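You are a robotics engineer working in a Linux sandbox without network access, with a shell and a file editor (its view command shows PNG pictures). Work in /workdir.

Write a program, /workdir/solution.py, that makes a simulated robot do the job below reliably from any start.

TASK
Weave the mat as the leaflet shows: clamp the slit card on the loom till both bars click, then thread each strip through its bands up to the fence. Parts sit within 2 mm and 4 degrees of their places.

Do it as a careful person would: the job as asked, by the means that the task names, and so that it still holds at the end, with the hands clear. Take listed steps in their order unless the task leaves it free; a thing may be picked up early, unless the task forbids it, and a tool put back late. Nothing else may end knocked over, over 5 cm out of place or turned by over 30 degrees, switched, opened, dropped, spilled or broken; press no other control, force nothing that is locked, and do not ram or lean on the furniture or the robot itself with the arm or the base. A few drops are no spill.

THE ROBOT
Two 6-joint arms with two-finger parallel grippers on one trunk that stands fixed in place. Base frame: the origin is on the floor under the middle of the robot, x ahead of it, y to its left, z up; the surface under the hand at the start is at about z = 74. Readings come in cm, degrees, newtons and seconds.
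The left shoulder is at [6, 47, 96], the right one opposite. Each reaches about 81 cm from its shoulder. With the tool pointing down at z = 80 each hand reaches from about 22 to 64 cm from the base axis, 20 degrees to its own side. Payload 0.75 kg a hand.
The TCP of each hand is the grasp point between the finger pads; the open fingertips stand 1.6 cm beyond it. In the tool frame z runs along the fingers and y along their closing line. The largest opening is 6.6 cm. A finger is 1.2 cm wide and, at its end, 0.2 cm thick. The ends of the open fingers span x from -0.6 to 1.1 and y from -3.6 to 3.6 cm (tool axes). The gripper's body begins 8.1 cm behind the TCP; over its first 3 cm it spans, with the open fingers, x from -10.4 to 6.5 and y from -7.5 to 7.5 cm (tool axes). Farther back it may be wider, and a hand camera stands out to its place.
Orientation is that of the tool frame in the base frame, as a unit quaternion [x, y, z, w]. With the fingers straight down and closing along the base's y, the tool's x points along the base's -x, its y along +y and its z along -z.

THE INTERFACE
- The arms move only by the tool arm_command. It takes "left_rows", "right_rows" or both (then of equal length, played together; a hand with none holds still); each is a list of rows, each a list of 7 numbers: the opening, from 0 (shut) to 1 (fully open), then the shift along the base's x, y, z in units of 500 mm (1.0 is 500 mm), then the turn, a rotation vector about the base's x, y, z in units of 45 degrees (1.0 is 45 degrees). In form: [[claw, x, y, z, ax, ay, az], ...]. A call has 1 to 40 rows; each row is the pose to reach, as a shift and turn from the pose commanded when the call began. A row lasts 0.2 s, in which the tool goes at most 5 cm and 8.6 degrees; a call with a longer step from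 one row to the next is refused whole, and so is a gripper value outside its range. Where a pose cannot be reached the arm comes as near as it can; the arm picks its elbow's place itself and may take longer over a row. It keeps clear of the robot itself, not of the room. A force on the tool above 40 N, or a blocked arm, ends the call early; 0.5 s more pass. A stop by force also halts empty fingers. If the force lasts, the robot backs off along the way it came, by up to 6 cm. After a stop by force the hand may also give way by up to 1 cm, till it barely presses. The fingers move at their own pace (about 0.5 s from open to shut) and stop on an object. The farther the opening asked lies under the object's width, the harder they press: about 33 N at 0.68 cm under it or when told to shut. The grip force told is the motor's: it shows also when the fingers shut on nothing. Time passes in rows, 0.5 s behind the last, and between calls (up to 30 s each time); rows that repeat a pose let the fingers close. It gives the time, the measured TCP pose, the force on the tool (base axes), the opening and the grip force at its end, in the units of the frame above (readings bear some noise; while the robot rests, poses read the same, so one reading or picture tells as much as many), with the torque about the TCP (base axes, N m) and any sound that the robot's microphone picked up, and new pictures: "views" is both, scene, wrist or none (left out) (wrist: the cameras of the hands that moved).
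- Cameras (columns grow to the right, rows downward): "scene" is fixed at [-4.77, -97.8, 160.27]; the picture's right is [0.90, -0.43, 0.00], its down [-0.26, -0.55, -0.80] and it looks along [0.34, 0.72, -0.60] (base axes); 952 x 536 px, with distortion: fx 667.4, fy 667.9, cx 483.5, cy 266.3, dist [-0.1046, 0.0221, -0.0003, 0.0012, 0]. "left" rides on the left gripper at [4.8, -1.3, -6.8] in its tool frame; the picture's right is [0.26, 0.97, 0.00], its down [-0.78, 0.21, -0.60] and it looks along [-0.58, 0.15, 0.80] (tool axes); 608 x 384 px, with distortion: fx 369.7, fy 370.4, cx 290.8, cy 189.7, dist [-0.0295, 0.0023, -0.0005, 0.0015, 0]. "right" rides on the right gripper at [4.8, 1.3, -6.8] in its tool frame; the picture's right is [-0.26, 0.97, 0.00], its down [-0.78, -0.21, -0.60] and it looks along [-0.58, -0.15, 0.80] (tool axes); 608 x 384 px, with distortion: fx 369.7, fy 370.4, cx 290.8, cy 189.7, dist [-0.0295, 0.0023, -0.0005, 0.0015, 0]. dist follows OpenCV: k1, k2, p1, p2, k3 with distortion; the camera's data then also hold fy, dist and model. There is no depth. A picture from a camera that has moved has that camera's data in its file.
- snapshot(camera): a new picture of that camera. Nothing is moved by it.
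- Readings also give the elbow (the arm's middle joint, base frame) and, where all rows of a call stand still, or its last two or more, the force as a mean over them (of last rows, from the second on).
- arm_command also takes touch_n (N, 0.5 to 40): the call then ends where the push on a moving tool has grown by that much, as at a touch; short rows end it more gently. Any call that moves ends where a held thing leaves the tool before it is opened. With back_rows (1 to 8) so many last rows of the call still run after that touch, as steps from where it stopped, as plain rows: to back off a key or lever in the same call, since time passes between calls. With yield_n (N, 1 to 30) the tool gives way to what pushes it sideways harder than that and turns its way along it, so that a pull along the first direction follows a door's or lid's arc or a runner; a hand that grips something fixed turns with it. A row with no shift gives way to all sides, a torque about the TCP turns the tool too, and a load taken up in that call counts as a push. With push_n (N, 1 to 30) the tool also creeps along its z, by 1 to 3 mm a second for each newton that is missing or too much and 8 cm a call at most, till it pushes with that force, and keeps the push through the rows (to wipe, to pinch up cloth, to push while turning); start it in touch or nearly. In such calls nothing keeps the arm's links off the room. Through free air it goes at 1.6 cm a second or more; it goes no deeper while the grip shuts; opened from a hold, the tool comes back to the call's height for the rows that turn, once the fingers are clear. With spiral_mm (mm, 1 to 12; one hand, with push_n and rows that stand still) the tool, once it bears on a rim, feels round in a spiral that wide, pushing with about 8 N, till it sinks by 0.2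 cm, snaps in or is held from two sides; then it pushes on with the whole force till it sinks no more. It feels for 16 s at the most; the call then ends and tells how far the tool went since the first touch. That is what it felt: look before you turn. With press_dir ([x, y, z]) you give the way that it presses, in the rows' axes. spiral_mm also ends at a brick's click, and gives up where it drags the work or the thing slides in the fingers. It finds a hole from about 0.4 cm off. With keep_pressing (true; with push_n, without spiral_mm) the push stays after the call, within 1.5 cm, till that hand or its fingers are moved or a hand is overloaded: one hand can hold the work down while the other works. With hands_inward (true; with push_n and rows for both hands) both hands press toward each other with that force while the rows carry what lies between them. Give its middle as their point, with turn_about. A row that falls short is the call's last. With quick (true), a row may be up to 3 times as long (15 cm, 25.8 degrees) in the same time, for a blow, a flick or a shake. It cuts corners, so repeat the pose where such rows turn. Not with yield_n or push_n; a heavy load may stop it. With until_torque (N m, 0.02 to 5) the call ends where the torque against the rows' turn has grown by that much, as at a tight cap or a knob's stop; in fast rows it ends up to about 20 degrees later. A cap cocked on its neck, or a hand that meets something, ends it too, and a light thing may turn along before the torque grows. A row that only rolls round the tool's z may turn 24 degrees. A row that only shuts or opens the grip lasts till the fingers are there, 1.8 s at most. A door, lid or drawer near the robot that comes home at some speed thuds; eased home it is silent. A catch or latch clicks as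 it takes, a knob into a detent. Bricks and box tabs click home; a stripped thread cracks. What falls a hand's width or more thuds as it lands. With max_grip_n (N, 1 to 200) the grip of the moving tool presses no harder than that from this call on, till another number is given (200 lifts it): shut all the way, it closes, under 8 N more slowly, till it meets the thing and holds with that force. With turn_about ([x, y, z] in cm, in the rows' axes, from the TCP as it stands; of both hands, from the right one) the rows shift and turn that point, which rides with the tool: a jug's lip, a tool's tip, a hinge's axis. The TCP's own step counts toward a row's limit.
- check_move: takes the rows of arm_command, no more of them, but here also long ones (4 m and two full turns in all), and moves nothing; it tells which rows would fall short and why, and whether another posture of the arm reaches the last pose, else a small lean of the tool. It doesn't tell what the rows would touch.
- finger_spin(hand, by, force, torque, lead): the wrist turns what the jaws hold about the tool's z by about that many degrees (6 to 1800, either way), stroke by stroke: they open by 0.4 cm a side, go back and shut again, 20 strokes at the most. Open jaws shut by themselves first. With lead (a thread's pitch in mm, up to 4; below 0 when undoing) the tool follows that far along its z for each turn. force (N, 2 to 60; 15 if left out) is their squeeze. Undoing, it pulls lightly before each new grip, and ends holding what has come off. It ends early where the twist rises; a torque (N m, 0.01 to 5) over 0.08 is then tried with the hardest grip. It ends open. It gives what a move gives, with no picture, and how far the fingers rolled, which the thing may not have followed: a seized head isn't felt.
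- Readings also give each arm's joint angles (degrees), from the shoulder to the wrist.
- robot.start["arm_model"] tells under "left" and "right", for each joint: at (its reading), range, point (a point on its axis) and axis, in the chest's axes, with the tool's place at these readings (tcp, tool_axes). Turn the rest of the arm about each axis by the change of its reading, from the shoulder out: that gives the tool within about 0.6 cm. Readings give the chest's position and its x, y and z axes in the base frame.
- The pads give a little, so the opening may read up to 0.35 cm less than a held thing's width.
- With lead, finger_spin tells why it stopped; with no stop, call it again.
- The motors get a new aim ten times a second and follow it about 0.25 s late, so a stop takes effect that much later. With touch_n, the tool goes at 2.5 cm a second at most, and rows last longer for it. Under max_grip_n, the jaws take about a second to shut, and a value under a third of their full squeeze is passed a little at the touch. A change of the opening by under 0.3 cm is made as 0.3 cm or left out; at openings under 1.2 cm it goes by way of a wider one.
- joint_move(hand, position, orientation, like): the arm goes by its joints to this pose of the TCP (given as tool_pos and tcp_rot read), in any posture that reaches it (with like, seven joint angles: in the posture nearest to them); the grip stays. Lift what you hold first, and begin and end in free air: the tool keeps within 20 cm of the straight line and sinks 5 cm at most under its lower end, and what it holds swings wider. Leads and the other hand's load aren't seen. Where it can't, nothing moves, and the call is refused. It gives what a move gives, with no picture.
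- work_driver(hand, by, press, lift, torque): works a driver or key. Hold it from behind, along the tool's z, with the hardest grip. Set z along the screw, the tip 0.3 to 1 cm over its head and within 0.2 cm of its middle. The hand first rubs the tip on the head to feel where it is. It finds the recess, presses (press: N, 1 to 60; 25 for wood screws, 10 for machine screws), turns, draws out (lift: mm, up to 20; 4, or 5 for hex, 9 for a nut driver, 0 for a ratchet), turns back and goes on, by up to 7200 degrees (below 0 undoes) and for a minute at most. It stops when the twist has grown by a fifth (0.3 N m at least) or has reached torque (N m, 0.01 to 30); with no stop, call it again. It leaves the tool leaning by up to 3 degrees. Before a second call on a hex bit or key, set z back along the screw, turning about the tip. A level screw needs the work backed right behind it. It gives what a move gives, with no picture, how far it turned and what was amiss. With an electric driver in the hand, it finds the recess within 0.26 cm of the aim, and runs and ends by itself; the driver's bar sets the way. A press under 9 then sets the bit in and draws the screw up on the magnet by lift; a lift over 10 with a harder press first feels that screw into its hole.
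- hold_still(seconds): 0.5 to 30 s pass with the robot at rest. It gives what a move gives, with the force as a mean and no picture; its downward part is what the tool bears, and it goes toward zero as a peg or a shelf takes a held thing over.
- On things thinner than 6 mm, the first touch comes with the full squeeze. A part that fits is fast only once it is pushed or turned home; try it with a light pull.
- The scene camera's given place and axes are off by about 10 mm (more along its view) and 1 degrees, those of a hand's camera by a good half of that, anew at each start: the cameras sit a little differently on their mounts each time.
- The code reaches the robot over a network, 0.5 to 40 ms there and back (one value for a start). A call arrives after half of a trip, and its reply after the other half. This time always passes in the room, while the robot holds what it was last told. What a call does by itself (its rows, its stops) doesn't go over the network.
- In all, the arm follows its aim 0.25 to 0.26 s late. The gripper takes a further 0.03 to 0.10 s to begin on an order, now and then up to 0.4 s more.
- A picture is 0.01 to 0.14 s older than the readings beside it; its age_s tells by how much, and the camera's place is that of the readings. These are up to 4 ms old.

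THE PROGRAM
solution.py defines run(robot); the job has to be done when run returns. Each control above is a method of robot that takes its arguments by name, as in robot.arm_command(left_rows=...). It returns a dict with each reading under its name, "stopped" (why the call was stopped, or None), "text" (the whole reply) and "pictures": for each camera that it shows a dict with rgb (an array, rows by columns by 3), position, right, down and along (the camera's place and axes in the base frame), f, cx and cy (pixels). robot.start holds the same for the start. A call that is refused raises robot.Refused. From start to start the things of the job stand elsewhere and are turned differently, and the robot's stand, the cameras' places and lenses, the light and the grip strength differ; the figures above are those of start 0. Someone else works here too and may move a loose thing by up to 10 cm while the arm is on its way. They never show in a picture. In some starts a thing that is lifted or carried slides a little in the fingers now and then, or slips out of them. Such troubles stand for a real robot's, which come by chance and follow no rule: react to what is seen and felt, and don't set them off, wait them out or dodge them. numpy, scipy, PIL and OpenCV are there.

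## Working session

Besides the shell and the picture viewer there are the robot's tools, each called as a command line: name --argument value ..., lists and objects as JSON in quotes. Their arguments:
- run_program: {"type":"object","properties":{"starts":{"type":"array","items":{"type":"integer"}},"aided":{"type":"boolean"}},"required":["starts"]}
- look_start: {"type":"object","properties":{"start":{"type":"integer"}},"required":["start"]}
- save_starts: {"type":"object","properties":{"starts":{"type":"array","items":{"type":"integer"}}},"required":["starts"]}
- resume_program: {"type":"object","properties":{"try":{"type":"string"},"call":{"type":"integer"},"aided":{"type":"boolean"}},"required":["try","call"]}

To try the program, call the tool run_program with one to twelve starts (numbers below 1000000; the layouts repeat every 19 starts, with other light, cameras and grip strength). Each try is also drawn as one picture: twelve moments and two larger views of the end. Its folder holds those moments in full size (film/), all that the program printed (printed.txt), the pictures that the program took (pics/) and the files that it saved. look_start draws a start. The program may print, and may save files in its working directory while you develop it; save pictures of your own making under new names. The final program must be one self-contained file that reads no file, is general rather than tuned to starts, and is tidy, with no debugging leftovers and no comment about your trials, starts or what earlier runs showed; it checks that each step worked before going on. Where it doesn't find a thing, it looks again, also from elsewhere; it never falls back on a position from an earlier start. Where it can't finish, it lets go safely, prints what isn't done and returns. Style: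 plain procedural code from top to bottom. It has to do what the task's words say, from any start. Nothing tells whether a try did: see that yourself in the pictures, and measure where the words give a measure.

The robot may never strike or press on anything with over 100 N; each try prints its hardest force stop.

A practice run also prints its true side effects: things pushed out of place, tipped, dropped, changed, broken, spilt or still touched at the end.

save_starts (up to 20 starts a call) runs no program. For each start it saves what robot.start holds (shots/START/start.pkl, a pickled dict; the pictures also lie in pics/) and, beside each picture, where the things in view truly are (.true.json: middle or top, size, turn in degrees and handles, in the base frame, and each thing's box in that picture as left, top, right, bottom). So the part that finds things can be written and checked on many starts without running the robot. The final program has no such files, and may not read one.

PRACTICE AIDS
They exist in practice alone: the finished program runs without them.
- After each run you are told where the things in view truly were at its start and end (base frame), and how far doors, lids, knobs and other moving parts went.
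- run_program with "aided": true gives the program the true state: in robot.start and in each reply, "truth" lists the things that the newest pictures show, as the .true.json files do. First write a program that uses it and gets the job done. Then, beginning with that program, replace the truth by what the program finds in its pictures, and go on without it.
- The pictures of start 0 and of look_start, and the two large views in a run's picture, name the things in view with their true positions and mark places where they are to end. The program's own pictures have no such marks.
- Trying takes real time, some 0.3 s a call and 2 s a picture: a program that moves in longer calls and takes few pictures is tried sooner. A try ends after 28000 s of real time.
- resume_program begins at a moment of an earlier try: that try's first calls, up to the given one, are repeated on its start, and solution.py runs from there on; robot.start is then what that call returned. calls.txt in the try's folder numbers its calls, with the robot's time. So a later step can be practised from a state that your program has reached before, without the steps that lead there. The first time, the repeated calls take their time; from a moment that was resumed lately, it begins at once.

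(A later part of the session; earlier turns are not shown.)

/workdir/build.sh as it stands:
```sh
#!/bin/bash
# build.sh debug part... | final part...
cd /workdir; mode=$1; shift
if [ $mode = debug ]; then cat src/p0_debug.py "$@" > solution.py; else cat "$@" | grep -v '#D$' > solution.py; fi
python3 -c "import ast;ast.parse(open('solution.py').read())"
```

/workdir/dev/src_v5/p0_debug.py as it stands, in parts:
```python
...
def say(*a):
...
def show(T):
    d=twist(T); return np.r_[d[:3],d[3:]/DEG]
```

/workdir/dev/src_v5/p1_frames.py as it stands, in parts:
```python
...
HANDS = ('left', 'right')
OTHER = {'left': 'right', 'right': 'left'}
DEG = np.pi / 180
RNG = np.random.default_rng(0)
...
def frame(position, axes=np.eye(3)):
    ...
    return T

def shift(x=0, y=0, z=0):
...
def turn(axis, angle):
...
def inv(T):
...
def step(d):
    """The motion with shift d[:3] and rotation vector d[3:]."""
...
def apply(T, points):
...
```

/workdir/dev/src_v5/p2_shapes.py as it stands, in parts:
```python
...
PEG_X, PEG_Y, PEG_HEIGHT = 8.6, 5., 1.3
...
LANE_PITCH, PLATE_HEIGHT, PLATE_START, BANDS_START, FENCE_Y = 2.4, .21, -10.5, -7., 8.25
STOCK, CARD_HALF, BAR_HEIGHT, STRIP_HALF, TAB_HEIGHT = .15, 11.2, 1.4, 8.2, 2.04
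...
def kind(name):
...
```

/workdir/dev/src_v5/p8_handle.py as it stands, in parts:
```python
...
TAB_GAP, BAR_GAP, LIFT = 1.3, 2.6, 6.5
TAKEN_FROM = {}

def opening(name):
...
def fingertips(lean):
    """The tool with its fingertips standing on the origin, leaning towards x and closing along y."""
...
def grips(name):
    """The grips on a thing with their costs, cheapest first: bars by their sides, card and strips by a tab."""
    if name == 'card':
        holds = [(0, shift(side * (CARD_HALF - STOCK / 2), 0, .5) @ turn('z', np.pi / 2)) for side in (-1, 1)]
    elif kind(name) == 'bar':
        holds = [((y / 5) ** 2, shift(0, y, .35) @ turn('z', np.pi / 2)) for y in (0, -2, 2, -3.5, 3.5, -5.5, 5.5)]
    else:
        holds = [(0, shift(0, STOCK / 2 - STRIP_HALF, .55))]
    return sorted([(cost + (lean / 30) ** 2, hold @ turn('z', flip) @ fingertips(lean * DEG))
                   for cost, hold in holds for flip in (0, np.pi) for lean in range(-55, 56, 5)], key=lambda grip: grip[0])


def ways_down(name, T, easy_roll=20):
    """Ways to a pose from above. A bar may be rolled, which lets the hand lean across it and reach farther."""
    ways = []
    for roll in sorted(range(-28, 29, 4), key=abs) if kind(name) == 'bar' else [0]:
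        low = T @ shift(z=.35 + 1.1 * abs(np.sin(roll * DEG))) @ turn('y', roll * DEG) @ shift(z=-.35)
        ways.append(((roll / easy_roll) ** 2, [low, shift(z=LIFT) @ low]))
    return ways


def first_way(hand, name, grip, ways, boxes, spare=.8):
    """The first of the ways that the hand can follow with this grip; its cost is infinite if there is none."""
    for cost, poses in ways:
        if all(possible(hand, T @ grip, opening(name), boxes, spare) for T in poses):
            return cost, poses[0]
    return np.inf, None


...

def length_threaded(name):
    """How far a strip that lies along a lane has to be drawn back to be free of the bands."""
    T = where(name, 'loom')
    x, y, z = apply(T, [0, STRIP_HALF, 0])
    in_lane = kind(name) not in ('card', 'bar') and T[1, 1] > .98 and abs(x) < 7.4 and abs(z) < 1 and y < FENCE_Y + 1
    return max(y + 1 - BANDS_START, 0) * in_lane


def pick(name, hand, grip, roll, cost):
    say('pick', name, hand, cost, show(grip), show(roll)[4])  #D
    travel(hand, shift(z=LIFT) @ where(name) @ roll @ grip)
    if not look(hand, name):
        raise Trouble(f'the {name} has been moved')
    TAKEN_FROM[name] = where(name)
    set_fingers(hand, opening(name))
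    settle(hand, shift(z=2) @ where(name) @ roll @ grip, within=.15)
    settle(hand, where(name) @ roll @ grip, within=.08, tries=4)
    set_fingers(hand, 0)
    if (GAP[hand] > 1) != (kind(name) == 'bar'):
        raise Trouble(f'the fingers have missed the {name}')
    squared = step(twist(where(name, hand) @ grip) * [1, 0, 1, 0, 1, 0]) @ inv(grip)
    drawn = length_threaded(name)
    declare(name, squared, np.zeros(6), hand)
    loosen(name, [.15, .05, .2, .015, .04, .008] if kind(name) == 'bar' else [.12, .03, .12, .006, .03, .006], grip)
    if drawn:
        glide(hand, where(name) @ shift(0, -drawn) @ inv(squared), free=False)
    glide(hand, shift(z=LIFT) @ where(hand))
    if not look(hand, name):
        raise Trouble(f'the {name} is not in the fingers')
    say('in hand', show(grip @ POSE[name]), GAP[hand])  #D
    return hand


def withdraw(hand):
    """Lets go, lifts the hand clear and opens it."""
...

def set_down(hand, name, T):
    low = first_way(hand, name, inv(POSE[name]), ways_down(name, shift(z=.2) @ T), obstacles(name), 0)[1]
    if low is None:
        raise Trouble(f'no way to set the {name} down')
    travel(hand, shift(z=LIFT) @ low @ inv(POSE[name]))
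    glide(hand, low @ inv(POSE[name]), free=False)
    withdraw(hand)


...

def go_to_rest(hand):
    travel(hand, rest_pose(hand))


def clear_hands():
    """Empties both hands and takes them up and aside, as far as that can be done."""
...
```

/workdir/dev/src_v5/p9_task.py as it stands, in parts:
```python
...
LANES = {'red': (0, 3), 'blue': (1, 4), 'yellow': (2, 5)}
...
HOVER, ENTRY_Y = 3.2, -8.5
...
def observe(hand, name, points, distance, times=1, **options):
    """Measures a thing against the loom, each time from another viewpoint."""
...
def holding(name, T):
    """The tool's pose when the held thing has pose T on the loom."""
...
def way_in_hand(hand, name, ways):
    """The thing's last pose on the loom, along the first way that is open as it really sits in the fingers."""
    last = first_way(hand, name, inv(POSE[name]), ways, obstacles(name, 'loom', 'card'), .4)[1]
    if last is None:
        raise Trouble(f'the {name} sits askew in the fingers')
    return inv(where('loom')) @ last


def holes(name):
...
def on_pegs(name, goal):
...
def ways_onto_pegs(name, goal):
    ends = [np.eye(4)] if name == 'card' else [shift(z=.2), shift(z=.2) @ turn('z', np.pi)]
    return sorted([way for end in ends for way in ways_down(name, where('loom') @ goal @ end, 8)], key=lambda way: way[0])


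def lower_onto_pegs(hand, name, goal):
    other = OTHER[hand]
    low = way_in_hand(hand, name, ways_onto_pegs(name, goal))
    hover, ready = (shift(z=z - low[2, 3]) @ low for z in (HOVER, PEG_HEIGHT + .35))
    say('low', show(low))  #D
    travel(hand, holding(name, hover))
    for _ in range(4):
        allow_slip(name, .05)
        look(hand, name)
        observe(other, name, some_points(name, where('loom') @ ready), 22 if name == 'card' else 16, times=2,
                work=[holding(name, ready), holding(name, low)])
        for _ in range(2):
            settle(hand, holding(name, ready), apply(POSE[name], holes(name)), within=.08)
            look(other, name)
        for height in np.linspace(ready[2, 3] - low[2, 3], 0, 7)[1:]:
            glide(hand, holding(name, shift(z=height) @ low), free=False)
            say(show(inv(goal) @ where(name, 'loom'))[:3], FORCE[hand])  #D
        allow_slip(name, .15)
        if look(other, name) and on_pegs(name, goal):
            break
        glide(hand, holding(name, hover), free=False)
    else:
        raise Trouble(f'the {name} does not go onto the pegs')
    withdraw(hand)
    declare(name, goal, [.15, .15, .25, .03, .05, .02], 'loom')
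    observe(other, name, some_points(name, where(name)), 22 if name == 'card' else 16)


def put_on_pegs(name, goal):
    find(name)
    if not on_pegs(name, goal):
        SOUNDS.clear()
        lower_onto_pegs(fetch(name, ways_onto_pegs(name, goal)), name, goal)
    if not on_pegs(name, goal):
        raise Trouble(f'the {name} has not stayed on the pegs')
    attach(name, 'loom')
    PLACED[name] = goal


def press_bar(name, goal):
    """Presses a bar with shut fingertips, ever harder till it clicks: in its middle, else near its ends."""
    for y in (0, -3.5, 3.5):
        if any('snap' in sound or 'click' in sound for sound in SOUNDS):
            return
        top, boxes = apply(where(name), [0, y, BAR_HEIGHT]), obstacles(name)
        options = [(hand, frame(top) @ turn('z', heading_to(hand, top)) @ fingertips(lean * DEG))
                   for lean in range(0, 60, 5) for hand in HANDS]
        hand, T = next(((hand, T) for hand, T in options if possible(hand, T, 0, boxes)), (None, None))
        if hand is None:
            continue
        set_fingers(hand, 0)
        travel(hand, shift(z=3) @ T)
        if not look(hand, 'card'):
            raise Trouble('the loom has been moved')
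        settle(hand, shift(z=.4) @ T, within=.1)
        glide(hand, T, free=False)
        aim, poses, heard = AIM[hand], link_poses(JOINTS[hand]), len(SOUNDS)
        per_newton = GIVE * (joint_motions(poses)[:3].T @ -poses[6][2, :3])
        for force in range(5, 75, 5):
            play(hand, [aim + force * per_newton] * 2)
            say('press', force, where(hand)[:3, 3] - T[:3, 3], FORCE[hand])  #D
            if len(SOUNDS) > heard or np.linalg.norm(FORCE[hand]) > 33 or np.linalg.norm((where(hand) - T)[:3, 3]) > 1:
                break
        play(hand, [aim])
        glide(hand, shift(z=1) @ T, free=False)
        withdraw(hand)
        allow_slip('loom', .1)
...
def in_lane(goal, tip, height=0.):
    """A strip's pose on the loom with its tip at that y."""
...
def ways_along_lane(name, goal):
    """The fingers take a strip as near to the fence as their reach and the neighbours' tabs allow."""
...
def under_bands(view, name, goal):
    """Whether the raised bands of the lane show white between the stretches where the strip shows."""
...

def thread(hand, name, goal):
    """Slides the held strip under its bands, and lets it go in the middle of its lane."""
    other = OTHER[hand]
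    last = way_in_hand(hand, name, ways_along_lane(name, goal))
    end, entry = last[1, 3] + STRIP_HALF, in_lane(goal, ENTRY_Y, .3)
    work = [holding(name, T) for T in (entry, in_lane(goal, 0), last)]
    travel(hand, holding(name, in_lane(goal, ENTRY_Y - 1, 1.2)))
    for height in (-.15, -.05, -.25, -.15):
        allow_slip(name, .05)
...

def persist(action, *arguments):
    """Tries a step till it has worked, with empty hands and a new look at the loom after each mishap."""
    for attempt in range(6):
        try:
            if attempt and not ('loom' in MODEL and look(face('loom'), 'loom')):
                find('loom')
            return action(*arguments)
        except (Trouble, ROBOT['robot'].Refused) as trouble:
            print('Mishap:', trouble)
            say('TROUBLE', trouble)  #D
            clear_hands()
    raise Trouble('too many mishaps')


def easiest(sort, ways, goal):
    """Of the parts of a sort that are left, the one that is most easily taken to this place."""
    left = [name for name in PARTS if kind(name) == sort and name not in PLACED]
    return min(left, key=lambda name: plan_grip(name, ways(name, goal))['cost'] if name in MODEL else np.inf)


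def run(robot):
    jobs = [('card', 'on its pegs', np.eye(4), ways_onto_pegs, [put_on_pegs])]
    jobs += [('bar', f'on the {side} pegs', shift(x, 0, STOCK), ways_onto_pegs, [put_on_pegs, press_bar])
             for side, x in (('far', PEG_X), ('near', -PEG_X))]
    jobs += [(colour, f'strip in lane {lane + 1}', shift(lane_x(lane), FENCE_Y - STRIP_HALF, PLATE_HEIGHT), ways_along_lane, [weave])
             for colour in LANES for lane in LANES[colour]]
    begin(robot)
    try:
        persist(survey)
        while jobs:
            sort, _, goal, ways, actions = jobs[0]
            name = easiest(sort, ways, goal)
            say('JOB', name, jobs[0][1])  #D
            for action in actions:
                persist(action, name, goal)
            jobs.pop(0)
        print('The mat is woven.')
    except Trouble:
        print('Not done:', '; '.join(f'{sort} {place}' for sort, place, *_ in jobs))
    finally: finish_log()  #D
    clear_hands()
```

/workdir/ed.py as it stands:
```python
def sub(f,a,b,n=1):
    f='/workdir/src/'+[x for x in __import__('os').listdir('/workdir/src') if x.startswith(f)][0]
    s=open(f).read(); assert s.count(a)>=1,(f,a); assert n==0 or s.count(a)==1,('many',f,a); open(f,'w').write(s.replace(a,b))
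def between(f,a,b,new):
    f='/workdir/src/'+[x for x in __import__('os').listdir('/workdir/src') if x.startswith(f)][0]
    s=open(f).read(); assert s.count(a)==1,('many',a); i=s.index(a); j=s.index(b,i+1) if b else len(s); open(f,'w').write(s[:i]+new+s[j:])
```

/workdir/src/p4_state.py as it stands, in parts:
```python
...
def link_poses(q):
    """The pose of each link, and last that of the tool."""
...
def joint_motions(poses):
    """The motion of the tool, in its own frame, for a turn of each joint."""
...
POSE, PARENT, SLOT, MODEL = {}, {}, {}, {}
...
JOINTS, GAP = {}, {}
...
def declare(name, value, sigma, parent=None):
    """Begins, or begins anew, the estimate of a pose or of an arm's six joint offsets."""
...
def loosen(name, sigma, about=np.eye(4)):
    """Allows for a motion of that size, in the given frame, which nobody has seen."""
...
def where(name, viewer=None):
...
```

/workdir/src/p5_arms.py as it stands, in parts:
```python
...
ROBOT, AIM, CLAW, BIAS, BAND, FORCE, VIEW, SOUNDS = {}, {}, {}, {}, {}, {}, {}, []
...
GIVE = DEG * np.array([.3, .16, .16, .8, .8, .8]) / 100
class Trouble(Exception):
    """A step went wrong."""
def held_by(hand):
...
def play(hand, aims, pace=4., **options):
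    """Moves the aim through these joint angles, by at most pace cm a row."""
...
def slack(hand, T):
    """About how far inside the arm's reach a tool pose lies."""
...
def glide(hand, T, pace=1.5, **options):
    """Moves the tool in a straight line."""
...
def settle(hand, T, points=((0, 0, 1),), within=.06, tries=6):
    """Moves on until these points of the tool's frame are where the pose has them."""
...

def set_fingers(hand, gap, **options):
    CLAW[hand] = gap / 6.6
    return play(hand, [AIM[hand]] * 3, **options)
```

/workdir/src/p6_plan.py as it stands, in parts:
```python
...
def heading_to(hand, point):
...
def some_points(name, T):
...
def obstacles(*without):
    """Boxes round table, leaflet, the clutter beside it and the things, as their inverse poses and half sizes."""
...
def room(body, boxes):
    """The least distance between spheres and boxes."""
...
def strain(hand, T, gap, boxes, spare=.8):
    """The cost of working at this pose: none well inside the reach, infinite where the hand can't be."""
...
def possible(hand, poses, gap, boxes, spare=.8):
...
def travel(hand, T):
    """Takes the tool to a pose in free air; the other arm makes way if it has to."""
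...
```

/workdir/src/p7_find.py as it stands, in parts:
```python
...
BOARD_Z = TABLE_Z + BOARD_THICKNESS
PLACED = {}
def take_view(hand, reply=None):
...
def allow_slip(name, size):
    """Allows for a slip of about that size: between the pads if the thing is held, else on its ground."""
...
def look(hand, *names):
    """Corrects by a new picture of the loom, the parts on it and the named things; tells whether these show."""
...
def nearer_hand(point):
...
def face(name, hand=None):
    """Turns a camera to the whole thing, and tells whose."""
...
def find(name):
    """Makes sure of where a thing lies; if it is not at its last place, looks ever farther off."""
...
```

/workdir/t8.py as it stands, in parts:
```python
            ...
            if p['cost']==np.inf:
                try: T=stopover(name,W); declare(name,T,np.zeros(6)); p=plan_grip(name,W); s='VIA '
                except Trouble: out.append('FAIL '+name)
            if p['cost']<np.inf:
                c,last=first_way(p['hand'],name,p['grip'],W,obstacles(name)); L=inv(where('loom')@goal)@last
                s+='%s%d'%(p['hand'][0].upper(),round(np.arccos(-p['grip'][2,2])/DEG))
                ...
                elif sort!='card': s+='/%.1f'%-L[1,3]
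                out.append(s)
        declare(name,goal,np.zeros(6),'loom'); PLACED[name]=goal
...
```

```bash
cd /workdir; export OPENBLAS_NUM_THREADS=1; python3 - <<'E'
from ed import *
sub('p8',"TAKEN_FROM = {}","TAKEN_FROM, MISHAPS = {}, []")
sub('p8','''    """The grips on a thing with their costs, cheapest first: bars by their sides, card and strips by a tab."""''',
'''    """The grips on a thing with their costs, cheapest first: bars by their sides, card and strips by a tab.

    After a mishap chance has a say, so that the same grip is not tried over and over.
    """''')
sub('p8',"(cost + (lean / 30) ** 2, hold","(cost + (lean / 30) ** 2 + RNG.uniform(0, len(MISHAPS)), hold")
sub('p8',"[low, shift(z=LIFT) @ low]","[low, shift(z=3) @ low]")
between('p8',"def first_way(","def length_threaded",'''def best_way(hand, name, grip, ways, boxes, spare=.8):
    """The cost and last pose of the cheapest way with this grip; the cost is infinite if no way is open."""
    best = np.inf, None
    for cost, poses in ways:
        total = cost
        for T in poses:
            if total < best[0]:
                total = max(total, cost + strain(hand, T @ grip, opening(name), boxes, spare))
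        if total < best[0]:
            best = total, poses[0]
    return best


def plan_grip(name, ways):
    """The cheapest hand and grip that take the thing from where it lies along one of the ways."""
    boxes, ways_up, best = obstacles(name), ways_down(name, where(name)), dict(cost=np.inf)
    for cost, grip in grips(name):
        for hand in HANDS if cost < best['cost'] else ():
            taking, low = best_way(hand, name, grip, ways_up, boxes)
            if cost + taking < best['cost']:
                total = cost + taking + best_way(hand, name, grip, ways, boxes)[0]
                if total < best['cost']:
                    best = dict(cost=total, hand=hand, grip=grip, roll=inv(where(name)) @ low)
    return best


def free_places(name):
    """Poses for a thing on the board, those with room to spare first."""
    boxes = obstacles(name)
    places = [where('board') @ shift(x, y) @ turn('z', angle) for x, y, angle in RNG.uniform(-1, 1, (3000, 3)) * [15, 25, np.pi]]
    rooms = [room((some_points(name, T) * [1, 1, 0] + [0, 0, BOARD_Z + 1.7], 1.6), [part[2:] for part in boxes]) for T in places]
    return [places[i] for i in np.argsort(-np.minimum(rooms, 2), kind='stable') if rooms[i] > 0]


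def stopover(name, ways, limit):
    """A place to take the thing to, from which a much better grip leads along one of the ways; or None."""
    boxes, holds = obstacles(name), [(cost, hand, grip) for cost, grip in grips(name) for hand in HANDS]
    taking, placing = (np.array([cost + best_way(hand, name, grip, some, boxes)[0] for cost, hand, grip in holds])
                       for some in (ways_down(name, where(name)), ways))
    for T in free_places(name) if taking.min() < np.inf and placing.min() + 5 < limit else ():
        there = ways_down(name, T)[:1]
        if all(any(best_way(hand, name, grip, there, boxes)[0] == 0 for (_, hand, grip), fit in zip(holds, fits) if fit)
               for fits in (placing < placing.min() + .5, taking < taking.min() + 2)):
            return T
    return None


''')
between('p8',"def pick(name","    set_fingers(hand, 0)\n",'''def pick(name, plan):
    if plan['cost'] == np.inf:
        raise Trouble(f'no grip takes the {name} to its place')
    hand, grip, roll = plan['hand'], plan['grip'], plan['roll']
    say('pick', name, hand, plan['cost'], 'lean', np.arccos(-grip[2, 2]) / DEG, apply(grip, [.35, 0, 1.6])[:2], 'roll', show(roll)[4])  #D
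    travel(hand, shift(z=LIFT) @ where(name) @ roll @ grip)
    look(hand, name)
    set_fingers(hand, opening(name))
    settle(hand, shift(z=2) @ where(name) @ roll @ grip, within=.15)
    if not look(hand, name):
        raise Trouble(f'the {name} has been moved')
    TAKEN_FROM[name] = where(name)
    settle(hand, shift(z=1.8) @ where(name) @ roll @ grip, within=.15)
    settle(hand, where(name) @ roll @ grip, within=.08, tries=4)
''')
between('p8',"def set_down(","def go_to_rest",'''def set_down(hand, name, places):
    """Puts the held thing at the first of these places that the hand can get to."""
    boxes, grip = obstacles(name), inv(POSE[name])
    for T in places:
        ways = [way for drop in (.2, .6) for way in ways_down(name, shift(z=drop) @ T)[:7]]
        low = best_way(hand, name, grip, ways, boxes, .2)[1]
        if low is not None:
            travel(hand, shift(z=LIFT) @ low @ grip)
            glide(hand, low @ grip, free=False)
            return withdraw(hand)
    raise Trouble(f'no place to set the {name} down')


def fetch(name, ways):
    """Picks a thing up so that it can follow one of the ways, by way of another place if need be; tells the hand."""
    plan = plan_grip(name, ways)
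    T = stopover(name, ways, plan['cost']) if plan['cost'] > 8 else None
    if T is not None:
        say('stopover', plan['cost'], show(T))  #D
        set_down(pick(name, plan_grip(name, ways_down(name, T)[:1])), name, [T] + free_places(name))
        find(name)
        plan = plan_grip(name, ways)
    return pick(name, plan)


def put_back(hand):
    """Returns what is carried to the board, best where it was taken; what already rests on the loom stays there."""
    for name in held_by(hand):
        if not length_threaded(name) and np.any(np.abs(where(name, 'loom')[:3, 3]) > [11, 11, 1.2]):
            set_down(hand, name, [TAKEN_FROM[name]] * int(TAKEN_FROM[name][2, 3] < BOARD_Z + .3) + free_places(name))


''')
sub('p5',"def set_fingers(",'''def lead_per_newton(hand, direction):
    """The change of the aim that makes the tool push that way by one newton more."""
    poses = link_poses(JOINTS[hand])
    return GIVE * (direction @ poses[6][:3, :3] @ joint_motions(poses)[:3])


def set_fingers(''')
sub('p9',"first_way","best_way",0)
sub('p9',"along the first way","along the best way")
sub('p9',"@ goal @ end, 8)","@ goal @ end, 5)")
between('p9',"def lower_onto_pegs","def put_on_pegs",'''def work_down(hand, name, low):
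    """Lowers the held thing with a light push, and wiggles it where it catches on the pegs."""
    last = np.inf
    for _ in range(24):
        above = (where(name, 'loom') - low)[2, 3]
        if above < .15:
            break
        wiggle = RNG.uniform(-1, 1, 6) * [.12, .12, 0, 0, .03, .015] * (last - above < .1)
        glide(hand, holding(name, shift(z=above - .3) @ low @ step(wiggle)), free=False)
        say('down', show(inv(low) @ where(name, 'loom')), FORCE[hand])  #D
        last = above


def lower_onto_pegs(hand, name, goal):
    other, distance = OTHER[hand], 22 if name == 'card' else 16
    low = way_in_hand(hand, name, ways_onto_pegs(name, goal))
    hover, ready = (shift(z=z - low[2, 3]) @ low for z in (HOVER, PEG_HEIGHT + .35))
    say('low: roll', np.arccos(min(1, low[2, 2])) / DEG, 'slack', slack(hand, holding(name, ready)))  #D
    travel(hand, holding(name, hover))
    for _ in range(4):
        allow_slip(name, .05)
        look(hand, name)
        observe(other, name, some_points(name, where('loom') @ ready), distance, times=2,
                work=[holding(name, ready), holding(name, low)])
        for _ in range(2):
            settle(hand, holding(name, ready), apply(POSE[name], holes(name)), within=.08)
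            look(other, name)
        work_down(hand, name, low)
        allow_slip(name, .15)
        if look(other, name) and on_pegs(name, goal):
            break
        glide(hand, holding(name, hover), free=False)
    else:
        raise Trouble(f'the {name} does not go onto the pegs')
    withdraw(hand)
    declare(name, goal, [.15, .15, .25, .03, .05, .02], 'loom')
    observe(other, name, some_points(name, where(name)), distance)


''')
between('p9',"        options = [(hand, frame(top)","        set_fingers(hand, 0)\n        travel",'''        options = [(hand, frame(top) @ turn('z', heading_to(hand, top)) @ fingertips(lean * DEG))
                   for lean in range(0, 60, 5) for hand in HANDS]
        hand, T = min(options, key=lambda option: strain(*option, 0, boxes))
        if not possible(hand, [T], 0, boxes):
            continue
''')
sub('p9','''        aim, poses, heard = AIM[hand], link_poses(JOINTS[hand]), len(SOUNDS)
        per_newton = GIVE * (joint_motions(poses)[:3].T @ -poses[6][2, :3])
''','''        aim, per_newton, heard = AIM[hand], lead_per_newton(hand, [0, 0, -1]), len(SOUNDS)
''')
between('p9',"def thread(hand","def persist(",'''def slide(hand, name, goal, end, height):
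    """Moves the held strip's tip along the lane, making up for the arm's sideways give; tells whether it got there."""
    start, lead = where(name, 'loom')[1, 3] + STRIP_HALF, 0
    for tip in np.linspace(start, end, int(abs(end - start)) + 2)[1:]:
        glide(hand, holding(name, shift(lead) @ in_lane(goal, tip, height)), .7, free=False)
        aside, behind = (in_lane(goal, tip) - where(name, 'loom'))[:2, 3]
        say('slide', tip, (apply(where(name, 'loom'), [(0, 8.2, 0), (0, -8.2, 0)]) - goal[:3, 3]).ravel())  #D
        if behind > .9:
            return False
        lead = np.clip(lead + .4 * aside, -.35, .35)
    return True


def thread(hand, name, goal):
    """Slides the held strip under its bands, and lets it go in the middle of its lane."""
    other = OTHER[hand]
    last = way_in_hand(hand, name, ways_along_lane(name, goal))
    end, entry = last[1, 3] + STRIP_HALF, in_lane(goal, ENTRY_Y, .3)
    work = [holding(name, T) for T in (entry, in_lane(goal, 0), last)]
    travel(hand, holding(name, in_lane(goal, ENTRY_Y - 1, 1.2)))
    for height in (-.15, -.05, -.25, -.15):
        allow_slip(name, .05)
        look(hand, name)
        observe(other, name, some_points(name, where('loom') @ in_lane(goal, ENTRY_Y + 4)), 17, work=work,
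                facing=where('loom')[:3, :3] @ [1, -.6, -1.1])
        settle(hand, holding(name, entry), apply(POSE[name], [(0, -8, 0), (0, 8, 0)]), within=.12, tries=4)
        glide(hand, holding(name, in_lane(goal, ENTRY_Y + .5, height)), free=False)
        through = slide(hand, name, goal, end, height)
        for part in PLACED:
            allow_slip(part, .04)
        if through:
            allow_slip(name, .05)
            loosen(name, [0, 0, 0, .01, 0, .01], shift(0, -STRIP_HALF))
            observe(other, name, some_points(name, where(name)), 16, work=[where(hand)], facing=[0, 0, -1])
            if under_bands(VIEW[other], name, goal):
                break
        slide(hand, name, goal, ENTRY_Y, height)
        glide(hand, holding(name, in_lane(goal, ENTRY_Y - 1, .8)))
    else:
        raise Trouble(f'the {name} does not go through its bands')
    for _ in range(6):
        say('centre', show(inv(goal) @ where(name, 'loom')))  #D
        if abs((where(name, 'loom') - goal)[0, 3]) < .04:
            break
        glide(hand, holding(name, in_lane(goal, end, -.05)), free=False)
    withdraw(hand)


def push_home(name, goal):
    """Pushes a threaded strip up to the fence with the front corner of the shut fingertips.

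    If it lies off the middle of its lane, they then drag its tab sideways.
    """
    hand, boxes = nearer_hand(apply(where('loom'), [0, -30, 0])), obstacles(name)
    x, y, _ = apply(where(name, 'loom'), [0, -STRIP_HALF, 0])
    home, aside = FENCE_Y - 2 * STRIP_HALF, (goal - where(name, 'loom'))[0, 3]
    stations = [where('loom') @ shift(x, along, PLATE_HEIGHT + z) for along, z in ((y - 1, 3), (y - 1, .5), (home, .5))]
    for skew, lean in ((skew * DEG, lean * DEG) for skew in sorted(range(-60, 61, 10), key=abs) for lean in range(30, 55, 5)):
        above, behind, end = poses = [T @ turn('z', np.pi / 2 + skew) @ shift(-.5 * np.cos(lean)) @ fingertips(lean) for T in stations]
        if possible(hand, poses, 0, boxes, 1.5):
            break
    else:
        raise Trouble(f'the {name} is out of reach')
    say('push', skew / DEG, lean / DEG)  #D
    set_fingers(hand, 0)
    travel(hand, above)
    look(hand)
    settle(hand, behind, within=.12, tries=4)
    glide(hand, end, .3, free=False)
    push = where('loom')[:3, :3] @ [np.clip(20 * aside, -4, 4) * (abs(aside) > .1), 4, 0]
    play(hand, [AIM[hand] + lead_per_newton(hand, push)] * 3)
    say('pushed', (where(hand) - end)[:3, 3], FORCE[hand])  #D
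    glide(hand, behind, .5, free=False)
    glide(hand, above)
    set_fingers(hand, 6.6)
    declare(name, goal, np.zeros(6), 'loom')


def is_threaded(name, goal):
    """Whether a strip that has just been found already runs under the bands of this lane."""
    along = length_threaded(name) > 9 and abs((where(name, 'loom') - goal)[0, 3]) < .5
    return along and len(MISHAPS) < 3 and under_bands(take_view(face(name)), name, goal)


def weave(name, goal):
    """Threads a strip unless that is done, and pushes it till it lies at the fence."""
    if PLACED.pop(name, None) is None:
        find(name)
        if not is_threaded(name, goal):
            thread(fetch(name, ways_along_lane(name, goal)), name, goal)
    for pushes in range(4):
        tip = where(name, 'loom')[1, 3] + STRIP_HALF
        declare(name, in_lane(goal, tip), [.15, .3, .04, .004, .01, .015], 'loom')
        observe(nearer_hand(apply(where('loom'), [0, 30, 0])), name, some_points(name, where(name)), 15, times=1 + (tip > FENCE_Y - .2))
        miss = np.linalg.norm((goal - where(name, 'loom'))[:2, 3])
        say('HOME', pushes, name, show(inv(goal) @ where(name, 'loom')))  #D
        if miss < .12 + .03 * pushes:
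            PLACED[name] = goal
            return
        push_home(name, goal)
    raise Trouble(f'the {name} is not at its place')


''')
between('p9',"    for attempt in range(6):","def easiest",'''    while len(MISHAPS) < 7:
        try:
            if MISHAPS and not ('loom' in MODEL and look(face('loom'), 'loom')):
                find('loom')
            action(*arguments)
            return MISHAPS.clear()
        except (Trouble, ROBOT['robot'].Refused) as trouble:
            print('Mishap:', trouble)
            say('TROUBLE', trouble)  #D
            MISHAPS.append(trouble)
            clear_hands()
    raise Trouble('too many mishaps')


''')
sub('p9',"""        print('The mat is woven.')
""","""        jobs.append(('strips', 'checked again at the fence'))
        for name, goal in list(PLACED.items()):
            if kind(name) in LANES:
                persist(weave, name, goal)
        print('The mat is woven.')
""")
E
sed -i 's/first_way/best_way/; s/try: T=stopover(name,W); declare/try: T=stopover(name,W,p["cost"]); T=where(name) if T is None else T; declare/; s/if p\[.cost.\]==np.inf:/if p["cost"]>8:/' t8.py; sed -i "s/                out.append(s)/                out.append(s+'(%.1f)'%p['cost'])/" t8.py; python3 t8.py "[0,1,2,3,4,5,6,8,17,15]"; python3 fake.py "[7]" | tail -5
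```

```text
0 [45.5  3.6] L0(0.0) L25/y2/r0/p0(0.9) R10/y2/r4/p0(0.3) R0/0.3(0.1) R5/0.3(0.1) R0/0.3(0.1) R10/0.3(0.3) R0/0.3(0.1) R15/0.7(0.6) 2s
1 [45.5 -1.4] L0(0.0) R40/y0/r0/p0(1.8) L5/y0/r8/p0(0.2) R0/0.3(0.1) R0/0.3(0.1) R0/0.3(0.1) R0/0.3(0.1) R0/0.3(0.1) R5/0.3(0.1) 3s
2 [55.5 -1.4] L15(0.2) VIA R40/y6/r0/p20(19.6) L15/y4/r28/p0(3.2) R0/0.3(0.1) R20/0.3(0.5) R5/0.3(0.1) R20/2.3(1.2) R15/0.3(0.3) R25/2.3(1.5) 7s
3 [40.5  8.6] L0(0.0) L5/y0/r0/p0(0.0) R10/y0/r4/p0(0.2) R0/0.3(0.1) R5/0.3(0.2) R0/0.3(0.1) R15/0.3(0.3) R0/0.3(0.1) R15/1.5(0.9) 2s
4 [50.5 -6.4] L20(0.4) R20/y6/r12/p4(3.5) L20/y2/r20/p0(1.7) R0/0.3(0.1) R0/0.3(0.1) R0/0.3(0.1) R5/0.3(0.1) R0/0.3(0.1) R10/0.3(0.2) 5s
5 [50.5  8.6] L15(0.3) L35/y2/r12/p0(2.1) R25/y2/r24/p0(2.3) R15/0.3(0.3) R30/1.1(1.4) R15/1.9(0.9) R30/3.0(2.0) R20/2.3(1.2) VIA R30/5.0(2.8) 6s
6 [45.5 -6.4] L10(0.1) R20/y2/r0/p0(0.6) L15/y0/r12/p0(0.6) R0/0.3(0.1) R0/0.3(0.1) R0/0.3(0.1) R0/0.3(0.1) R0/0.3(0.1) R0/0.3(0.1) 3s
8 [50.5  3.6] L0(0.0) L35/y4/r12/p4(3.6) R10/y2/r20/p0(1.3) R0/0.3(0.1) R15/0.3(0.5) R5/0.3(0.1) R20/1.9(1.1) R15/0.3(0.3) R25/2.3(1.5) 5s
17 [40.5 -6.4] L5(0.0) R10/y0/r0/p0(0.1) L5/y0/r4/p0(0.1) R0/0.3(0.1) R0/0.3(0.1) R0/0.3(0.1) R0/0.3(0.1) R0/0.3(0.1) R0/0.3(0.1) 2s
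15 [50.5 -6.4] L20(0.4) R20/y6/r12/p4(3.5) L25/y2/r16/p0(1.5) R0/0.3(0.1) R0/0.3(0.1) R0/0.3(0.1) R0/0.3(0.1) R0/0.3(0.1) R10/0.3(0.2) 5s
The mat is woven.
7 calls 406 pics 122 robot 927 cpu 55
```

```bash
cd /workdir; cp -r src dev/src_v6; ./build.sh debug src/p[1-9]*.py
```

```text
(no output)
```

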